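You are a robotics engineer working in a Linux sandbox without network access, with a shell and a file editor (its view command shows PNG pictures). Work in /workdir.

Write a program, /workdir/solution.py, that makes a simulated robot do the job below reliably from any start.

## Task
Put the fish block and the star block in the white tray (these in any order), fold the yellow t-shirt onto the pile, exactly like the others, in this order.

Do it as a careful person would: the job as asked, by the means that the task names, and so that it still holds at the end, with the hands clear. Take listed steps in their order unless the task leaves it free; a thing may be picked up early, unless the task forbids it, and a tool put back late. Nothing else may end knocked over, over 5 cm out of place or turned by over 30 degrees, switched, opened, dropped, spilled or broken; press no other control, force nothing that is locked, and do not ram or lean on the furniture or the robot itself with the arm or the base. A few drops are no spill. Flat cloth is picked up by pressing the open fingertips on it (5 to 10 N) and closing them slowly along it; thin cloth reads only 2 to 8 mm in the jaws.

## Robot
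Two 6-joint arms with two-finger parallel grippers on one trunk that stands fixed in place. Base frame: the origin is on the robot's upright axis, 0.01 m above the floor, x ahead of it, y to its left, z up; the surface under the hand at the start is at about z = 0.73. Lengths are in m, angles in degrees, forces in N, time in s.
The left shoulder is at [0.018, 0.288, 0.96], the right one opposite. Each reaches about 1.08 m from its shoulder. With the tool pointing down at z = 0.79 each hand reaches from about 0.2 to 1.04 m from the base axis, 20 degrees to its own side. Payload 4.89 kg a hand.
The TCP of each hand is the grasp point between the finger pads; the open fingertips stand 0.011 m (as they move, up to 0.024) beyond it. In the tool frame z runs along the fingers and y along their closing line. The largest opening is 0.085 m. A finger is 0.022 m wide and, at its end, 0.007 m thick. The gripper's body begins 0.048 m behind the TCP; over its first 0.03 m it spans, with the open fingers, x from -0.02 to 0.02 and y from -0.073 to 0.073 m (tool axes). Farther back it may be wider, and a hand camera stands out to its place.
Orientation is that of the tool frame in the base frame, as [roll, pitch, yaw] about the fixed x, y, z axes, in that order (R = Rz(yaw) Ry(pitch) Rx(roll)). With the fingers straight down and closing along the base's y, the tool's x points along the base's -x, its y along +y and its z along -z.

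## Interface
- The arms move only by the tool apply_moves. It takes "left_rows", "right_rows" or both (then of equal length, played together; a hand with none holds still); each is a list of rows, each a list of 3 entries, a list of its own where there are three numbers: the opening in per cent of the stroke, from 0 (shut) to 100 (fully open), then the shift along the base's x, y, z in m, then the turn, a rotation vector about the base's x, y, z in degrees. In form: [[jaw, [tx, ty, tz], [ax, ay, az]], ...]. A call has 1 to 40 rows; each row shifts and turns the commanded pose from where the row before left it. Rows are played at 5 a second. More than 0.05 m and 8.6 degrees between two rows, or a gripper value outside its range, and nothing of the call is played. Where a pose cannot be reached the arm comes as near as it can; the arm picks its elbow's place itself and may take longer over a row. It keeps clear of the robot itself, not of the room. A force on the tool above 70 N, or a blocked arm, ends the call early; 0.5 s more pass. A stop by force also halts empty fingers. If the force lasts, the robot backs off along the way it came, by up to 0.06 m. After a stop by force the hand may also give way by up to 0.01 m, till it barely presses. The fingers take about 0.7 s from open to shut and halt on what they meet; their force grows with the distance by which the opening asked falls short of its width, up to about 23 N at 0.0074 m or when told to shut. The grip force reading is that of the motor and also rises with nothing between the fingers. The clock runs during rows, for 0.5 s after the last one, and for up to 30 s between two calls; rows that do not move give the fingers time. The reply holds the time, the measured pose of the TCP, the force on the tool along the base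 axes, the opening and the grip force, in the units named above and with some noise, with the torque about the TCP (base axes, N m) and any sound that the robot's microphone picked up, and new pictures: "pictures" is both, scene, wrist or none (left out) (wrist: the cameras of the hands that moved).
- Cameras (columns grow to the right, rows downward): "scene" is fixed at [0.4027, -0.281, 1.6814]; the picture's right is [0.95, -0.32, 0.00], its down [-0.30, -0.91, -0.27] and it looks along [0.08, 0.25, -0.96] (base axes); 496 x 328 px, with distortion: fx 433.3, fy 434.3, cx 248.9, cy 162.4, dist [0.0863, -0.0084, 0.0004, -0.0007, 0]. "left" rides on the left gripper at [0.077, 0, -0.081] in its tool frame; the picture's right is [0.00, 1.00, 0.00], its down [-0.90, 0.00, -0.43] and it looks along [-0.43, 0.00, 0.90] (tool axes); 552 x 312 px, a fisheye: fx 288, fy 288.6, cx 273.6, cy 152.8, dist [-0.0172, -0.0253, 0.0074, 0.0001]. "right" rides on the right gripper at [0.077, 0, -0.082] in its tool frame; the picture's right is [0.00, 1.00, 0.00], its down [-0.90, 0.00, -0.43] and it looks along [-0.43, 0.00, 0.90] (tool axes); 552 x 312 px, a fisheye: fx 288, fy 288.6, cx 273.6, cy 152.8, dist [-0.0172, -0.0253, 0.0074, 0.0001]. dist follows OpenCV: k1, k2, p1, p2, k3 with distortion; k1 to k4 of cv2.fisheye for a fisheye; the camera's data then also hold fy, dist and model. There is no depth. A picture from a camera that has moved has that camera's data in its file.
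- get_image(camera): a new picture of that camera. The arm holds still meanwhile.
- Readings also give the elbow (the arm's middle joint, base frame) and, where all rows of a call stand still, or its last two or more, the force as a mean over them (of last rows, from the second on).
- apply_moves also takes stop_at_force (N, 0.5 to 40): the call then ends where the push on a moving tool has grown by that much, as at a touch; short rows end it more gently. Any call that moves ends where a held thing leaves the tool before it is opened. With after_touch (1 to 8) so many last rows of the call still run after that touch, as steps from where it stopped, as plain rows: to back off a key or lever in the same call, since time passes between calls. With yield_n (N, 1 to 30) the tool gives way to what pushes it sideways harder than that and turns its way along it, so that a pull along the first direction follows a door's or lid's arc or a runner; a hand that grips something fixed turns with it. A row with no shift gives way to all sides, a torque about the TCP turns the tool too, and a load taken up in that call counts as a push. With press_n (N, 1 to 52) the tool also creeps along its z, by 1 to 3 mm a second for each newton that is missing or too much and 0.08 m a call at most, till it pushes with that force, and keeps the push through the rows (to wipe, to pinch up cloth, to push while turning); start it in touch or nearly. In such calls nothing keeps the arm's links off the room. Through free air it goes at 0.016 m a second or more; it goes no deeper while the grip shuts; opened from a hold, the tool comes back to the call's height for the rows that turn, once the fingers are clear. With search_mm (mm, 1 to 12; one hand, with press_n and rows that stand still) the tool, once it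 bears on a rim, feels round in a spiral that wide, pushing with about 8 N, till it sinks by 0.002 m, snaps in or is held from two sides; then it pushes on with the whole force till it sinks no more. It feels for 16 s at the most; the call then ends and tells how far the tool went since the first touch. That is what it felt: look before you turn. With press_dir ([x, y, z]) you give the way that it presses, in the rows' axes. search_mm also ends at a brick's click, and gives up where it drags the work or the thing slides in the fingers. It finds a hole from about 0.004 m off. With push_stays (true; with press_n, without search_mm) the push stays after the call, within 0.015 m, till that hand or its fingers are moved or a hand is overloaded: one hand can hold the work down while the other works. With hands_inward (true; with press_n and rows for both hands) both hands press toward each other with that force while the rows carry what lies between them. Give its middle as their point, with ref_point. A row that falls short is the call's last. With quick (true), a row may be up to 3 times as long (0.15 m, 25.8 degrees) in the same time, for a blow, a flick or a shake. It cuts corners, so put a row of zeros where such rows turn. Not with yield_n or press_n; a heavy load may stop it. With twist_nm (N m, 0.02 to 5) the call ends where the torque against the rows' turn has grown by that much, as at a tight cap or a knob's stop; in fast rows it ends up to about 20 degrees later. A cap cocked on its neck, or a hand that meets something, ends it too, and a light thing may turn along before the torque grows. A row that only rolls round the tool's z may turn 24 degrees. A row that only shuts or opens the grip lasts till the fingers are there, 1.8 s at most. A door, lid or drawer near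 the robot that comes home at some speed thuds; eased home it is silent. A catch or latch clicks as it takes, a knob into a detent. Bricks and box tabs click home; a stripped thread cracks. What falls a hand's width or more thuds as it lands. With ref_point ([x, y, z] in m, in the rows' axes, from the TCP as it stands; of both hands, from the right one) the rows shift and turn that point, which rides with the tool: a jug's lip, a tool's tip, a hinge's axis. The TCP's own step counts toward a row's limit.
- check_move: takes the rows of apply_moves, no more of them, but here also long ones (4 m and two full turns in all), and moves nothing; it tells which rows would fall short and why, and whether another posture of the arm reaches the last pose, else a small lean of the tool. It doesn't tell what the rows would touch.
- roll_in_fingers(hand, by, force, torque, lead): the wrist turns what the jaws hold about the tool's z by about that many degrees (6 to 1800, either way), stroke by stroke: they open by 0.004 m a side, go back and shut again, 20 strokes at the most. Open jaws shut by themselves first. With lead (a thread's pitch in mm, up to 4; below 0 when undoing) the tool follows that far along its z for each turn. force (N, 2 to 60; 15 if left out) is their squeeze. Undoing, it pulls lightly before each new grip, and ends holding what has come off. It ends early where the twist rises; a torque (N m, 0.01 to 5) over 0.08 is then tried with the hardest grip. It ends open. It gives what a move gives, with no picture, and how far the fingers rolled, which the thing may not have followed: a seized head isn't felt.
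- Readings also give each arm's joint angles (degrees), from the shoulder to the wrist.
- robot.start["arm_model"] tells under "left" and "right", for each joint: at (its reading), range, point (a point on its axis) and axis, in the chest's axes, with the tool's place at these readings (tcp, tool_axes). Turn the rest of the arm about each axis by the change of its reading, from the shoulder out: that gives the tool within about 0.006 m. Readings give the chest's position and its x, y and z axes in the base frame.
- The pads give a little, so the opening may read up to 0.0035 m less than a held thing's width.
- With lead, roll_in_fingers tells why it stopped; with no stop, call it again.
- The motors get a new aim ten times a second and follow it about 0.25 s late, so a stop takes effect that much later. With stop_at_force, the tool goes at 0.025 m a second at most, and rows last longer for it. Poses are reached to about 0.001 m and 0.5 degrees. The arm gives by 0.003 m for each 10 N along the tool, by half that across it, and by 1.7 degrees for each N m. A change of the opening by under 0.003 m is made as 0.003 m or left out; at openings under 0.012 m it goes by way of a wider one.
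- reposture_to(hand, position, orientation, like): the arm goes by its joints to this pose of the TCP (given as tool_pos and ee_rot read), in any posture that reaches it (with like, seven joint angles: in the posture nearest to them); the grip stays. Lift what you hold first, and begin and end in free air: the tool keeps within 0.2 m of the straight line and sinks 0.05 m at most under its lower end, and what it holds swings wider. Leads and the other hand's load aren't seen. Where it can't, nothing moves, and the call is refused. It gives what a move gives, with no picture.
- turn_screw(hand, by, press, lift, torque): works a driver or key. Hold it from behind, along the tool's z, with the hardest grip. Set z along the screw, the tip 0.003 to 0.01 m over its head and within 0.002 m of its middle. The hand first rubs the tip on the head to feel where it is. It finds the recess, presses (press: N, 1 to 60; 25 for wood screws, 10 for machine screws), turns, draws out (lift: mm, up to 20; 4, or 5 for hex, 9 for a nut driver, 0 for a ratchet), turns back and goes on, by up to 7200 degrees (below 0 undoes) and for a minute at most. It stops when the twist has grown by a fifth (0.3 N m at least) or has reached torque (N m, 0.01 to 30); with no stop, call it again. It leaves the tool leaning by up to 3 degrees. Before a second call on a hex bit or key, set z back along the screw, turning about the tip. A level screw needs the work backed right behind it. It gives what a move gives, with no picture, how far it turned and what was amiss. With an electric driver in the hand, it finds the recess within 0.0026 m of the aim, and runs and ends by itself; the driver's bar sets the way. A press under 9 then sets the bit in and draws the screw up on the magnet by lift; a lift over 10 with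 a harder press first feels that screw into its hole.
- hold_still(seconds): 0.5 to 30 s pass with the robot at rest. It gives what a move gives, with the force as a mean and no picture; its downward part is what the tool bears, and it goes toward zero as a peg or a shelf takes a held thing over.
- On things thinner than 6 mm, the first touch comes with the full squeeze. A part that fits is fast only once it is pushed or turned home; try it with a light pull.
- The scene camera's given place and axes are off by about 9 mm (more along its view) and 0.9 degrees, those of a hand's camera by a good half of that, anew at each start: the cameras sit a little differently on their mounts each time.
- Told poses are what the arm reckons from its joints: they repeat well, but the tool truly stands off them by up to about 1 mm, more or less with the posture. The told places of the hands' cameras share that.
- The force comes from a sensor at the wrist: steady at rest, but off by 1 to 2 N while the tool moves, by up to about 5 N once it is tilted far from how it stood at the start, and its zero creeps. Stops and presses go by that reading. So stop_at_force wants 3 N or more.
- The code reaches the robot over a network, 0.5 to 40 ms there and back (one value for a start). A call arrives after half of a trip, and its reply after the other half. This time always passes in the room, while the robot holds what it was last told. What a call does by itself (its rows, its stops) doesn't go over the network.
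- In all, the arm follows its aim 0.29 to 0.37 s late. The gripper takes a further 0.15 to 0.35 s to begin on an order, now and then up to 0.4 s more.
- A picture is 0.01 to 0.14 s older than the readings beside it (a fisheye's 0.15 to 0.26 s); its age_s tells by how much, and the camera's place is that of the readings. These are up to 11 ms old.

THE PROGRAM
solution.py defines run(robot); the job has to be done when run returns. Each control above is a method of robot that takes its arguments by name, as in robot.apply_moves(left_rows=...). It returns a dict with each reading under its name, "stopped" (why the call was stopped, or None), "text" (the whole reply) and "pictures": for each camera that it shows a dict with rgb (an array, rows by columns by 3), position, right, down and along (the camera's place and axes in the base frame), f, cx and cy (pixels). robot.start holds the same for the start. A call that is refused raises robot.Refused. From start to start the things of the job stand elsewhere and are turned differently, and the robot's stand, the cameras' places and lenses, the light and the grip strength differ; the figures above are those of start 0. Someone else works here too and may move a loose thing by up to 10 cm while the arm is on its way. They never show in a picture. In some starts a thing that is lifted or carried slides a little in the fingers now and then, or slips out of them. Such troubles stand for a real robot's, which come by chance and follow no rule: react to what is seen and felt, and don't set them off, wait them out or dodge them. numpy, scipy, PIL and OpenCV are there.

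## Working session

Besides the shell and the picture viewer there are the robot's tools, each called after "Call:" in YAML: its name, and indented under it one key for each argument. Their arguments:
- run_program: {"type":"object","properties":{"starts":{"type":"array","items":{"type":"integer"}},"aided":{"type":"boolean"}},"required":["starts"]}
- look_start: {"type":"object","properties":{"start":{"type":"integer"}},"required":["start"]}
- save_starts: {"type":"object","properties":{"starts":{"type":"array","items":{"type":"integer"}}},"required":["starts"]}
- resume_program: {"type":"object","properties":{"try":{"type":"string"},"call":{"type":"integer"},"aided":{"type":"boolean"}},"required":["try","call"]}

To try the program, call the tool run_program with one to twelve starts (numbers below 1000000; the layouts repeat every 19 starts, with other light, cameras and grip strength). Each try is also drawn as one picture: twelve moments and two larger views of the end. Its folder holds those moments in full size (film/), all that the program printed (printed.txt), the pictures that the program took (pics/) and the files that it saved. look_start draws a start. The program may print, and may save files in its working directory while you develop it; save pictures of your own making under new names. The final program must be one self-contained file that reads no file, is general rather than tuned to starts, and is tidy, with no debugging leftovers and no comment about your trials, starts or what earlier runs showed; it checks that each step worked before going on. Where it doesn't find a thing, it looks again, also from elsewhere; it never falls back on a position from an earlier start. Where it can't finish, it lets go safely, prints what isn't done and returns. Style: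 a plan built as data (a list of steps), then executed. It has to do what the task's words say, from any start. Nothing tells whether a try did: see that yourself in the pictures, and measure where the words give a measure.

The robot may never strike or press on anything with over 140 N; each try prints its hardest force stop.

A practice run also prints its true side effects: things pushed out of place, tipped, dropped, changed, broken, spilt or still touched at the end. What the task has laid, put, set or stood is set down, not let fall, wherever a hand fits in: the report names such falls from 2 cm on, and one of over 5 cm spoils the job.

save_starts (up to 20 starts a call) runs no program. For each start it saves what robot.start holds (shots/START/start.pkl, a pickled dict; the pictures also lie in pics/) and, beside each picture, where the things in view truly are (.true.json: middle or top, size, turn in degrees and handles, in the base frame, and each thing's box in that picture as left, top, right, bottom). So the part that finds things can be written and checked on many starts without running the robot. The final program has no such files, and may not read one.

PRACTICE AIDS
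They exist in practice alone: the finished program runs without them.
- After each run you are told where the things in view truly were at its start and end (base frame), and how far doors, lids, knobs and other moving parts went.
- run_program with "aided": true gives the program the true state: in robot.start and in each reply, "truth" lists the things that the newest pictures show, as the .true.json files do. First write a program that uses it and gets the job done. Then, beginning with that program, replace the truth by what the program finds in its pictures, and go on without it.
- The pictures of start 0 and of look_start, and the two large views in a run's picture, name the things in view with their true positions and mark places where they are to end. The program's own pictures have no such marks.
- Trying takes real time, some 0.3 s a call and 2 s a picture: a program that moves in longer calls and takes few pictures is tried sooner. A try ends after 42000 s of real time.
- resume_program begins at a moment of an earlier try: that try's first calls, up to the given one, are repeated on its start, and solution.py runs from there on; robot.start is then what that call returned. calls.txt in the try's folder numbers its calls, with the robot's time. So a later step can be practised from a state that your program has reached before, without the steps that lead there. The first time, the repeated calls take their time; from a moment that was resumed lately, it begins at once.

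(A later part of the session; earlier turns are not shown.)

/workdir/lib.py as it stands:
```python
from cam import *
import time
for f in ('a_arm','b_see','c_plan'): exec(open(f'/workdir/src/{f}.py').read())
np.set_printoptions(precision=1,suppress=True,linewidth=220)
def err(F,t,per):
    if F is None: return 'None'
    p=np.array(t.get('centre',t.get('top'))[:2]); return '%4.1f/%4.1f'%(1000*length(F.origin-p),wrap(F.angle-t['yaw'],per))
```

View /workdir/view/z.png

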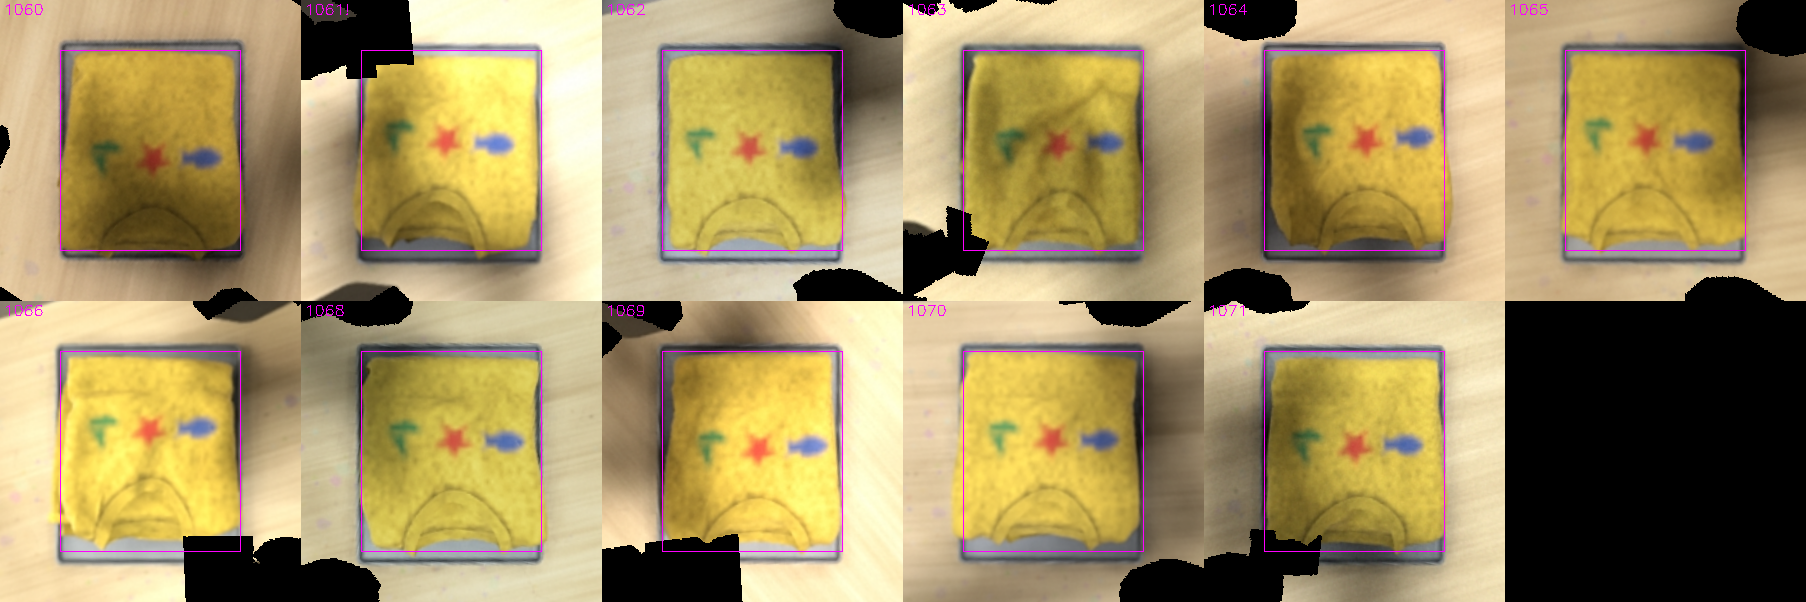

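```bash
cd /workdir; wc -l solution.py; cat chk.py
```

```text
1519 solution.py
# chk.py RUN [starts]: rebuild state from a run's pictures; measure the stacked shirt; picture of the final pile
from lib import *
import sys,os
from multiprocessing import Pool
def aim(v,z,below=0): r=v.axes[:,2]; return (v.place+r*(z-v.place[2])/r[2])[:2]
def state(d):
    P=[(f[:-4].split('_')[-1],loadpic(f)) for f in sorted(glob.glob(d+'/pics/*.png')) if 'scene' not in f and '/000_' not in f]
    z=np.median([P[6+k][1]['position'][2]-h for k,h in enumerate((.26,.4,.24,.33)*2)])
    casts={h:colour_cast([p for k,p in P[:6] if k==h]) for h in HANDS}; V=lambda k,m=None:View(P[k][1],m[P[k][0]] if m else np.zeros(6),casts[P[k][0]])
    tb=Table([V(k) for k in range(6)],z); vs={h:[V(k) for k in range(6,14) if P[k][0]==h] for h in HANDS}; mid=aim(vs['left'][1],z)
    B={n:find_block(vs['right'],tb,n,mid) for n in BLOCK_COLOURS}; m,w=calibrate(vs,{n:b.origin for n,b in B.items() if b},z)
    H=np.array([p['position'][2]-z for _,p in P]); ks=[k for k in range(25,len(P)-1) if abs(H[k:k+2]-.4).max()<.006]
    if not ks: return None
    k=ks[0]; b=[V(k-2,m),V(k-1,m)]; tray,pile=find_pile(b,tb,aim(b[0],z)); a=[V(k,m),V(k+1,m)]
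    e=[j for j in range(k,len(P)-1) if abs(H[j:j+2]-.36).max()<.006][-1]
    return dict(z=z,table=tb,mounts=m,casts=casts,tray=tray,pile=pile,before=b,after=a,end=[V(e,m),V(e+1,m)],worst=w)
def top(views,F,z,half=.15):
    p=Patch(F,half,.001); im=np.dstack([p.seen(views[:1],lambda v:v.picture['rgb'][...,c].astype('f4'),z) for c in range(3)]); return np.ascontiguousarray(np.nan_to_num(im).astype('u1'))
def one(d):
    s=state(d); n=d.split('start')[-1]
    if not s: return n+' no stack',[]
    z=s['z']+PILE_HEIGHT+.01; o=s['pile'].local(find_cloth(s['after'],s['pile'].origin,z)); e=1000*(np.r_[-o.min(0),o.max(0)]-np.r_[PILE,PILE]/2)
    if not find_tray(s['end'],s['table'],aim(s['end'][0],s['z']),STOCK_TRAY,.1): s['end']=s['after']; n+='!'
    t=find_tray(s['end'],s['table'],aim(s['end'][0],s['z']),STOCK_TRAY,.1); pd=print_direction(s['end'],t.origin,z); t=Frame(t.origin,pd+wrap(t.angle-pd,180))
    F=Frame(t.at(s['tray'].local(s['pile'].origin)),t.angle); o2=F.local(find_cloth(s['end'],F.origin,z)); e2=1000*(np.r_[-o2.min(0),o2.max(0)]-np.r_[PILE,PILE]/2)
    ims=[top(s['after'],s['pile'],z),top(s['end'],F,z)]
    for im in ims: cv2.rectangle(im,(60,50),(240,250),(255,0,255),1); cv2.putText(im,n,(3,14),0,.5,(255,0,255),1)
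    return f"{n} rear,side,front,side {e.round()} size {(1000*np.ptp(o,axis=0)).round()} | at home {e2.round()}",ims
if __name__=='__main__':
    A=[a for a in sys.argv[2:] if a!='-e']
    ds=[f'runs/{sys.argv[1]}_start{s}' for s in A] or sorted(glob.glob(f'runs/{sys.argv[1]}_*'))
    R=Pool(2).map(one,ds,1)
    for t,_ in R: print(t)
    show([r[1]['-e' in sys.argv] for r in R if r[1]],6)
```

```bash
cd /workdir; OMP_NUM_THREADS=1 python chk.py 046 -e >/dev/null; cp view/z.png view/end046.png; ls runs/046_start1068 runs/046_start1068/film; for d in runs/046_*; do echo "$d: $(cat $d/printed.txt | tr '\n' ' ')"; done; ls runs/046_start1068/pics | tail -20
```

```text
runs/046_start1068:
calls.txt
film
film.png
pics
printed.txt
solution.py

runs/046_start1068/film:
00_0s.png
01_19s.png
02_39s.png
03_56s.png
04_74s.png
05_105s.png
06_130s.png
07_156s.png
08_185s.png
09_222s.png
10_268s.png
11_299s.png
runs/046_start1060: 
runs/046_start1061: 
runs/046_start1062: 
runs/046_start1063: 
runs/046_start1064: 
runs/046_start1065: 
runs/046_start1066: 
runs/046_start1067: Not done: make room for folding: the pile is beyond the reach of both hands. Not done: spread the shirt. Not done: lay the shirt flat. Not done: fold the first side in. Not done: fold the second side in. Not done: fold the shirt across. Not done: slide the pile near. Not done: lay the shirt on the pile. Not done: check that the shirt lies like the others. Not done: check that the blocks are still in the tray. 
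runs/046_start1068: 
runs/046_start1069: 
runs/046_start1070: 
runs/046_start1071: 
153_left.json
153_left.png
161_left.json
161_left.png
163_left.json
163_left.png
165_left.json
165_left.png
167_left.json
167_left.png
175_left.json
175_left.png
177_left.json
177_left.png
179_left.json
179_left.png
187_left.json
187_left.png
189_left.json
189_left.png
```

```bash
cd /workdir; sed -n 1,420p solution.py
```

```text
"""Put two blocks in the white tray, then fold the yellow t-shirt onto its pile.

A hand's pose is the array [x, y, z, tilt_x, tilt_y, yaw, jaw]: the place of the
fingertips, the way the fingers point off the vertical (degrees), the turn about
them (degrees; at 0 they close along y) and the opening (per cent).
"""
import itertools
from dataclasses import dataclass

import cv2
import numpy as np
from scipy import ndimage, optimize, stats
from scipy.spatial.transform import Rotation

HANDS = ("left", "right")
OTHER = {"left": "right", "right": "left"}
INWARD = {"left": -1.0, "right": 1.0}
ARM_AXIS = {"left": np.array([0.06, 0.42, 0.96]), "right": np.array([0.06, -0.42, 0.96])}
UPPER_ARM, FOREARM = 0.425, 0.392
EASY_STRETCH, FULL_STRETCH, LEAST_STRETCH = 0.803, 0.815, 0.18
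CAMERA, CAMERA_SLANT = np.array([0.077, 0.0, -0.081]), 25.5
IMPOSSIBLE = 1000.0
UP = np.array([0.0, 0.0, 1.0])
XY, Z, TILT, YAW, JAW = slice(0, 2), 2, slice(3, 5), 5, 6


class Trouble(Exception):
    """A step cannot be done, or did not work."""


class NoWay(Trouble):
    """The hands cannot get to the poses asked."""


# ---------------------------------------------------------------- geometry

def length(v):
    return np.linalg.norm(v, axis=-1)


def unit(v):
    v = np.asarray(v, float)
    return v / (length(v)[..., None] + 1e-12)


def heading(angle):
    return np.stack([np.cos(np.radians(angle)), np.sin(np.radians(angle))], -1)


def bearing(v):
    return np.degrees(np.arctan2(v[..., 1], v[..., 0]))


def wrap(angle, period=360.0):
    return (angle + period / 2) % period - period / 2


@dataclass
class Frame:
    """A place and a direction on the table, or an array of them."""
    origin: np.ndarray
    angle: float

    @property
    def axes(self):
        return heading(np.add.outer(self.angle, [0.0, 90.0]))

    @property
    def pivot(self):
        return self.origin[..., None, :] if np.ndim(self.angle) else self.origin

    def at(self, local):
        return self.pivot + np.asarray(local, float) @ self.axes

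    def local(self, points):
        return (np.asarray(points, float) - self.pivot) @ np.swapaxes(self.axes, -1, -2)

    def outside(self, size, points):
        """How far the points lie outside a rectangle of this size round the frame."""
        return (abs(self.local(points)) - np.asarray(size) / 2).max(-1)


def rectangle(size, count=2):
    """Points along the edges of a rectangle round the origin, so many to an edge."""
    grid = np.array(list(itertools.product(np.linspace(-0.5, 0.5, count), repeat=2)))
    return grid[abs(grid).max(-1) == 0.5] * size


def pose(xy, z, tilt=(0.0, 0.0), yaw=0.0, jaw=0.0):
    return np.array([xy[0], xy[1], z, tilt[0], tilt[1], yaw, jaw], float)


def altered(poses, up=0.0, jaw=None):
    poses = np.array(poses, float)
    poses[..., Z] += up
    if jaw is not None:
        poses[..., JAW] = jaw
    return poses


def tool_frame(poses):
    """The TCP's place and the tool's axes at these poses."""
    q = np.reshape(poses, (-1, 7))
    tilt = Rotation.from_rotvec(np.c_[q[:, 4], -q[:, 3], np.zeros(len(q))], degrees=True)
    spin = Rotation.from_rotvec(np.outer(q[:, YAW], UP), degrees=True)
    axes = (tilt * spin).as_matrix() * [-1.0, 1.0, -1.0]
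    finger = 0.024 - 0.013 * (np.clip(q[:, JAW], 0, 100) / 100) ** 2.2
    tcp = q[:, :3] - axes[:, :, 2] * finger[:, None]
    tcp[:, Z] += 0.009 * abs(axes[:, 2, 0]) + (0.000425 * q[:, JAW] + 0.005) * abs(axes[:, 2, 1])
    shape = np.shape(poses)[:-1]
    return tcp.reshape(shape + (3,)), axes.reshape(shape + (3, 3))


def pose_of_tool(hand, tcp, axes, jaw):
    """The inverse of tool_frame, with the yaw that this hand's wrist can take."""
    tilt = unit(axes[:2, 2]) * np.degrees(np.arccos(np.clip(-axes[2, 2], -1, 1)))
    upright = Rotation.from_rotvec([-tilt[1], tilt[0], 0], degrees=True).as_matrix() @ axes
    ahead = bearing(tcp - ARM_AXIS[hand])
    result = pose(tcp, tcp[Z], tilt, ahead + wrap(bearing(-upright[:, 0]) - ahead), jaw)
    result[:3] += tcp - tool_frame(result)[0]
    return result


# ---------------------------------------------------------------- the arms

class Posture:
    """How an arm stands at the given poses of its hand."""

    RADII = np.array([0.082, 0.07, 0.04, 0.04, 0.04, 0.04, 0.02, 0.014, 0.022])

    def __init__(self, hand, poses):
        self.hand = hand
        self.jaw = np.asarray(poses)[..., JAW, None]
        self.tcp, self.axes = tool_frame(poses)
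        self.wrist = self.tcp - 0.242 * self.axes[..., 2]
        out = (self.wrist - ARM_AXIS[hand])[..., XY]
        self.radius = length(out)
        swing = bearing(out) - INWARD[hand] * np.degrees(np.arcsin(np.minimum(1, 0.134 / self.radius)))
        self.ahead = np.concatenate([heading(swing), np.zeros(np.shape(swing) + (1,))], -1)
        across = np.cross(UP, self.ahead)
        self.inward = INWARD[hand] * across
        self.link = unit(np.cross(self.axes[..., 2], across))
        self.forearm_end = self.wrist - 0.1 * self.link - 0.127 * self.inward
        self.stretch = length(self.forearm_end - ARM_AXIS[hand])

    def possible(self):
        """Within the joints' ranges, and clear of the trunk and the shoulder."""
        roll = np.degrees(np.arccos(np.clip(-(self.axes[..., 0] * self.link).sum(-1), -1, 1)))
        return ((self.stretch < FULL_STRETCH) & (self.stretch > LEAST_STRETCH)
                & (roll < 168) & (self.tcp[..., 0] > 0.25) & (self.radius > 0.24))

    def capsules(self):
        """The ends of the rods that stand for upper arm, elbow, forearm, wrist, gripper and camera."""
        x, y, z = np.moveaxis(self.axes, -1, 0)
        span = self.forearm_end - ARM_AXIS[self.hand]
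        bend = (self.stretch ** 2 + UPPER_ARM ** 2 - FOREARM ** 2) / (2 * UPPER_ARM * self.stretch)
        rise = np.arctan2(span[..., Z], (span * self.ahead).sum(-1)) + np.arccos(np.clip(bend, -1, 1))
        elbow = ARM_AXIS[self.hand] + UPPER_ARM * (np.cos(rise)[..., None] * self.ahead
                                                   + np.sin(rise)[..., None] * UP)
        knuckles, tips, camera = self.tcp - 0.07 * z, self.tcp + 0.005 * z, self.tcp + 0.077 * x - 0.09 * z
        rods = [(ARM_AXIS[self.hand] + 0.15 * self.inward, elbow + 0.15 * self.inward),
                (elbow + 0.18 * self.inward, elbow),
                (elbow, self.forearm_end),
                (self.forearm_end - 0.02 * self.inward, self.forearm_end + 0.12 * self.inward),
                (self.wrist - 0.12 * self.link, self.wrist),
                (self.wrist - 0.02 * z, self.tcp - 0.1 * z),
                (knuckles - 0.05 * y, knuckles + 0.05 * y),
                (tips - 0.000425 * self.jaw * y, tips + 0.000425 * self.jaw * y),
                (camera, camera - 0.02 * z)]
        return np.stack([rod[0] for rod in rods], -2), np.stack([rod[1] for rod in rods], -2)


def segment_distance(a, b, c, d):
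    u, v, w = b - a, d - c, a - c
    uu, uv, vv, uw, vw = [(p * q).sum(-1) + 1e-12 for p, q in ((u, u), (u, v), (v, v), (u, w), (v, w))]
    s = np.clip((uv * vw - vv * uw) / (uu * vv - uv * uv + 1e-14), 0, 1)
    t = np.clip((uv * s + vw) / vv, 0, 1)
    s = np.clip((uv * t - uw) / uu, 0, 1)
    return length(w + s[..., None] * u - t[..., None] * v)


def arm_gap(poses):
    """The free space between the two arms; poses holds those of both hands."""
    a, b = (end[..., :, None, :] for end in Posture("left", poses["left"]).capsules())
    c, d = (end[..., None, :, :] for end in Posture("right", poses["right"]).capsules())
    return (segment_distance(a, b, c, d) - Posture.RADII[:, None] - Posture.RADII).min((-1, -2))


def keep_apart(tracks):
    """Whether the arms stay clear of each other all the way along these tracks."""
    between = {hand: np.linspace(track[:-1], track[1:], 5) for hand, track in tracks.items()}
    return len(tracks) == 1 or arm_gap(between).min() > 0.008


def within_reach(hand, poses, most=60.0, stretch=EASY_STRETCH):
    """The poses with the fingers pointed outward as far as the arm needs to get there."""
    poses = np.asarray(poses, float)
    extra = np.arange(0.0, most + 1, 2.0)
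    outward = unit(poses[..., XY] - ARM_AXIS[hand][XY])
    trials = np.repeat(poses[..., None, :], len(extra), -2)
    trials[..., TILT] += extra[:, None] * outward[..., None, :]
    best = np.maximum(Posture(hand, trials).stretch, stretch).argmin(-1)
    return np.take_along_axis(trials, np.asarray(best)[..., None, None], -2)[..., 0, :]


def hand_options(hand, track, partner, closing, floor):
    """The best ways (costs, tracks) for one hand to hold itself along a track."""
    leans = np.array([0.0] if partner is None else [0.0, 8.0, 16.0, 26.0])
    leaning = np.repeat(track[None], len(leans), 0)
    if partner is not None:
        leaning[..., TILT] += leans[:, None, None] * unit(partner[:, XY] - track[:, XY])
    leaning = within_reach(hand, leaning)
    ahead = bearing(track[:, XY] - ARM_AXIS[hand][XY])
    yaws = np.ravel(np.add.outer(closing, [90.0, -90.0]))
    middle = (ahead - track[:, YAW]).mean()
    trials = np.repeat(leaning[:, None], len(yaws), 1)
    trials[..., YAW] += (middle + wrap(yaws - middle))[:, None]
    arm = Posture(hand, trials)
    twist = abs(trials[..., YAW] - ahead).max(-1)
    camera = (arm.tcp + arm.axes @ CAMERA)[..., Z].min(-1) - floor
    slant = length(trials[..., TILT] - track[:, TILT]) * np.where(track[:, Z] > floor + 0.15, 0.4, 1.0)
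    cost = (slant[..., 0] ** 2 / 60 + slant.max(-1) ** 2 / 100 + 200 * arm.axes[..., 0, 2, 1] ** 2
            + twist / 40 + IMPOSSIBLE * (~arm.possible().all(-1) | (twist > 160) | (camera < 0.04)))
    order = cost.argsort(-1)[:, :8]
    rows = np.arange(len(leans))[:, None]
    return cost[rows, order].ravel(), trials[rows, order].reshape(-1, len(track), 7)


@dataclass
class Stroke:
    """Tracks of fingertips, one for each hand used, from taking hold to letting go.

    The tracks' yaws are turns from the first pose on; closing lists, for each
    track, the directions in which the fingers may close at that pose.
    """
    tracks: list
    closing: list
    speed: float = 0.12
    jaw: float = 45.0

    def assigned(self, floor, hands=None):
        """The cost of the best sharing among the hands, and each hand's poses."""
        tracks = np.asarray(self.tracks, float)
        partners = tracks[::-1] if len(tracks) == 2 else [None]
        best = (IMPOSSIBLE, None)
        for order in [hands] if hands else itertools.permutations(HANDS, len(tracks)):
            costs, ways = zip(*[hand_options(*each, floor) for each in zip(order, tracks, partners, self.closing)])
            if sum(cost.min() for cost in costs) >= best[0]:
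                continue
            total = costs[0]
            if len(tracks) == 2:
                first, second = [np.concatenate([way, altered(way[:, [0, -1]], 0.07)], 1) for way in ways]
                gap = arm_gap({order[0]: first[:, None], order[1]: second[None]}).min(-1)
                total = total[:, None] + costs[1] + 600 * np.maximum(0.025 - gap, 0) + IMPOSSIBLE * (gap < 0.008)
            for pick in zip(*np.unravel_index(total.argsort(None)[:20], total.shape)):
                poses = {hand: way[k] for hand, way, k in zip(order, ways, pick)}
                if total[pick] < best[0] and keep_apart(poses):
                    best = (total[pick], poses)
        return best


def viewing_poses(hand, now, target, height, aims, twists):
    """The cost and the poses from which a hand's camera sees the target from as nearly above as it can.

    aims: how far below the picture's middle the target lies at each pose, in degrees.
    """
    out = target[XY] - ARM_AXIS[hand][XY]
    yaws = sorted(bearing(out) + np.array(twists), key=lambda yaw: 2 * abs(yaw - now[YAW]) + abs(yaw - bearing(out)))
    for back in (0.0, 0.03, -0.05, 0.06, -0.1, 0.1, 0.15, -0.15, 0.2, 0.26, 0.33, 0.4, 0.5, 0.65, 0.8):
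        eye = target + np.r_[-back * unit(out), height]
        sight = unit(target - eye)
        for yaw in yaws:
            x = -np.r_[heading(yaw), 0.0]
            x = unit(x - sight * (x @ sight))
            nods = Rotation.from_rotvec(np.outer(CAMERA_SLANT + np.array(aims), [0, 1, 0]), degrees=True).as_matrix()
            poses = np.array([pose_of_tool(hand, eye - axes @ CAMERA, axes, 100.0)
                              for axes in np.column_stack([x, np.cross(sight, x), sight]) @ nods])
            arm = Posture(hand, poses)
            if arm.possible().all() and 0.24 < arm.stretch.min() and arm.stretch.max() < 0.805:
                return 5 * abs(back) + length(out), poses
    return IMPOSSIBLE, []


def stations(tracks):
    """Tracks by hand as a list of stations, each with one pose for every hand."""
    return [dict(zip(tracks, poses)) for poses in zip(*tracks.values())]


class Arms:
    """Moves the hands through poses."""

    def __init__(self, robot):
        self.robot = robot
        self.reply = robot.start
        self.now = {hand: self.measured(hand, min(100.0, self.width(hand) / 0.00085)) for hand in HANDS}

    def width(self, hand):
        return self.reply[hand + "_width"]

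    def measured(self, hand, jaw):
        axes = Rotation.from_euler("xyz", self.reply[hand + "_ee_rot"], degrees=True).as_matrix()
        return pose_of_tool(hand, np.array(self.reply[hand + "_tool_pos"]), axes, jaw)

    def sampled(self, route, speed, spin):
        """Both hands' poses, one for each row, from where they are along a list of stations."""
        path = {hand: [self.now[hand]] for hand in HANDS}
        for station in route:
            steps = {hand: station.get(hand, path[hand][-1]) - path[hand][-1] for hand in HANDS}
            seconds = max(max(length(step[:3]) / station.get("speed", speed),
                              (length(step[TILT]) + abs(step[YAW])) / spin) for step in steps.values())
            count = max(station.get("rows", 1), int(np.ceil(5 * seconds)))
            for hand, step in steps.items():
                path[hand].extend(path[hand][-1] + np.outer(np.arange(1, count + 1) / count, step))
        return {hand: np.array(poses) for hand, poses in path.items()}

    def fitted(self, route, speed, spin):
        path = self.sampled(route, speed, spin)
        for hand in HANDS:
            if any(hand in station for station in route):
                path[hand][1:] = within_reach(hand, path[hand][1:], 30.0, FULL_STRETCH - 0.001)
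        return path

    def is_clear(self, route):
        path = self.fitted(route, 0.15, 40.0)
        gap = arm_gap(path)
        moving = [hand for hand in HANDS if any(hand in station for station in route)]
        return (gap[1:].min() > min(0.007, gap[0] - 0.002)
                and all(Posture(hand, path[hand][1:]).possible().all() for hand in moving))

    def move(self, route, speed=0.22, spin=42.0, **options):
        """Play a list of stations; tells whether the hands got to its end."""
        path = self.fitted(route, speed, spin)
        hands = [hand for hand in HANDS if any(hand in station for station in route)]
        rows = {}
        for hand in hands:
            tcp, axes = tool_frame(path[hand])
            shifts = np.diff(tcp, axis=0)
            turns = Rotation.from_matrix(axes[1:] @ axes[:-1].transpose(0, 2, 1)).as_rotvec(degrees=True)
            if length(shifts).max() > 0.0499 or length(turns).max() > 8.59:
                options["quick"] = True
            jaws = np.clip(path[hand][1:, JAW], 0, 100).round(3)
            rows[hand] = [list(row) for row in zip(jaws.tolist(), shifts.round(6).tolist(), turns.round(4).tolist())]
        total = len(rows[hands[0]])
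        for first in range(0, total, 40):
            self.reply = self.robot.apply_moves(
                **{hand + "_rows": rows[hand][first:first + 40] for hand in hands}, **options)
            cut_short = bool(self.reply["stopped"]) or "out of reach" in self.reply["text"]
            for hand in hands:
                aim = path[hand][min(first + 40, total)]
                reached = self.measured(hand, aim[JAW])
                astray = cut_short or "press_n" in options or length(reached[:3] - aim[:3]) > 0.005
                self.now[hand] = reached if astray else aim
            if cut_short:
                return False
        return True

    def follow(self, route, speed):
        """Play a list of stations; where that is cut short, go on with those beyond the nearest."""
        while route and not self.move(route, speed, 60.0):
            misses = [sum(length(q[:3] - self.now[hand][:3]) for hand, q in station.items()) for station in route]
            route = route[np.argmin(misses) + 1:]

    def here(self, hands, up=0.0, jaw=None):
        return {hand: altered(self.now[hand], up, jaw) for hand in hands}

    def pinch(self, hands):
        """Press the open fingertips on the cloth and shut them along it."""
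        shut = {}
        for hand in hands:
            tcp, axes = tool_frame(self.now[hand])
            shut[hand] = pose_of_tool(hand, tcp + 0.0002 * axes[:, 0], axes, 0.0)
        self.move([{**self.here(hands), "rows": 2}, shut, {"rows": 2}], press_n=7)

    def let_go(self, hands, jaw, up):
        opened, raised = self.here(hands, 0.001, jaw), self.here(hands, up, jaw)
        for _ in range(3):
            if self.move([opened, {"rows": 3}, raised]):
                return

    def rest_pose(self, hand, z, out=0.7):
        return pose((0.45, -out * INWARD[hand]), z, jaw=self.now[hand][JAW])

    def go(self, goal, height, speed=0.5, wait=0):
        """Travel to the goal poses by a way that is this high at least; speed is that of the last stretch."""
        for skipped in (0, 3, 8):
            routes = itertools.chain(self.routes_to(goal, height), self.routes_to(goal, height - 0.045))
            route = next(itertools.islice(routes, skipped, None), None)
            if route is None:
                break
            if self.move(route + [{**goal, "speed": speed}] + [{}] * wait, 0.5, 100.0):
                return
            if self.reply["stopped"]:
                raise Trouble("an arm was held up on its way")
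        raise NoWay("the arms are in each other's way")

    def routes_to(self, goal, height):
        """Ways to above the goal poses that keep the arms apart, the simplest first."""
        def raised(poses):
            return {hand: within_reach(hand, altered(q, max(0.0, height - q[Z])), 30.0, FULL_STRETCH - 0.004)
                    for hand, q in poses.items()}

        def drawn_back(hand, way):
            q = start[hand].copy()
            q[XY] += way * unit(self.rest_pose(hand, 0.0, 0.5)[XY] - q[XY])
            return q

        def detours(origin):
            yield []
            yield from ([{hand: end[hand]}] for hand in goal)
            for share, out in itertools.product((0.3, 0.6, 1.0), (0.4, 0.7)):
                aside = {hand: q + share * (self.rest_pose(hand, q[Z], out) - q) for hand, q in origin.items()}
                yield [aside]
                for hand in goal:
                    yield [{OTHER[hand]: aside[OTHER[hand]]}, {hand: end[hand]}]
                    yield [aside, {hand: end[hand]}]

        start, end = raised(self.now), raised(goal)
        lift = {hand: q for hand, q in start.items() if q[Z] > self.now[hand][Z] + 0.002}
        escapes = [{hand: drawn_back(hand, way) for hand in hands}
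                   for way in (0.1, 0.3) for hands in (HANDS, HANDS[:1], HANDS[1:])]
```

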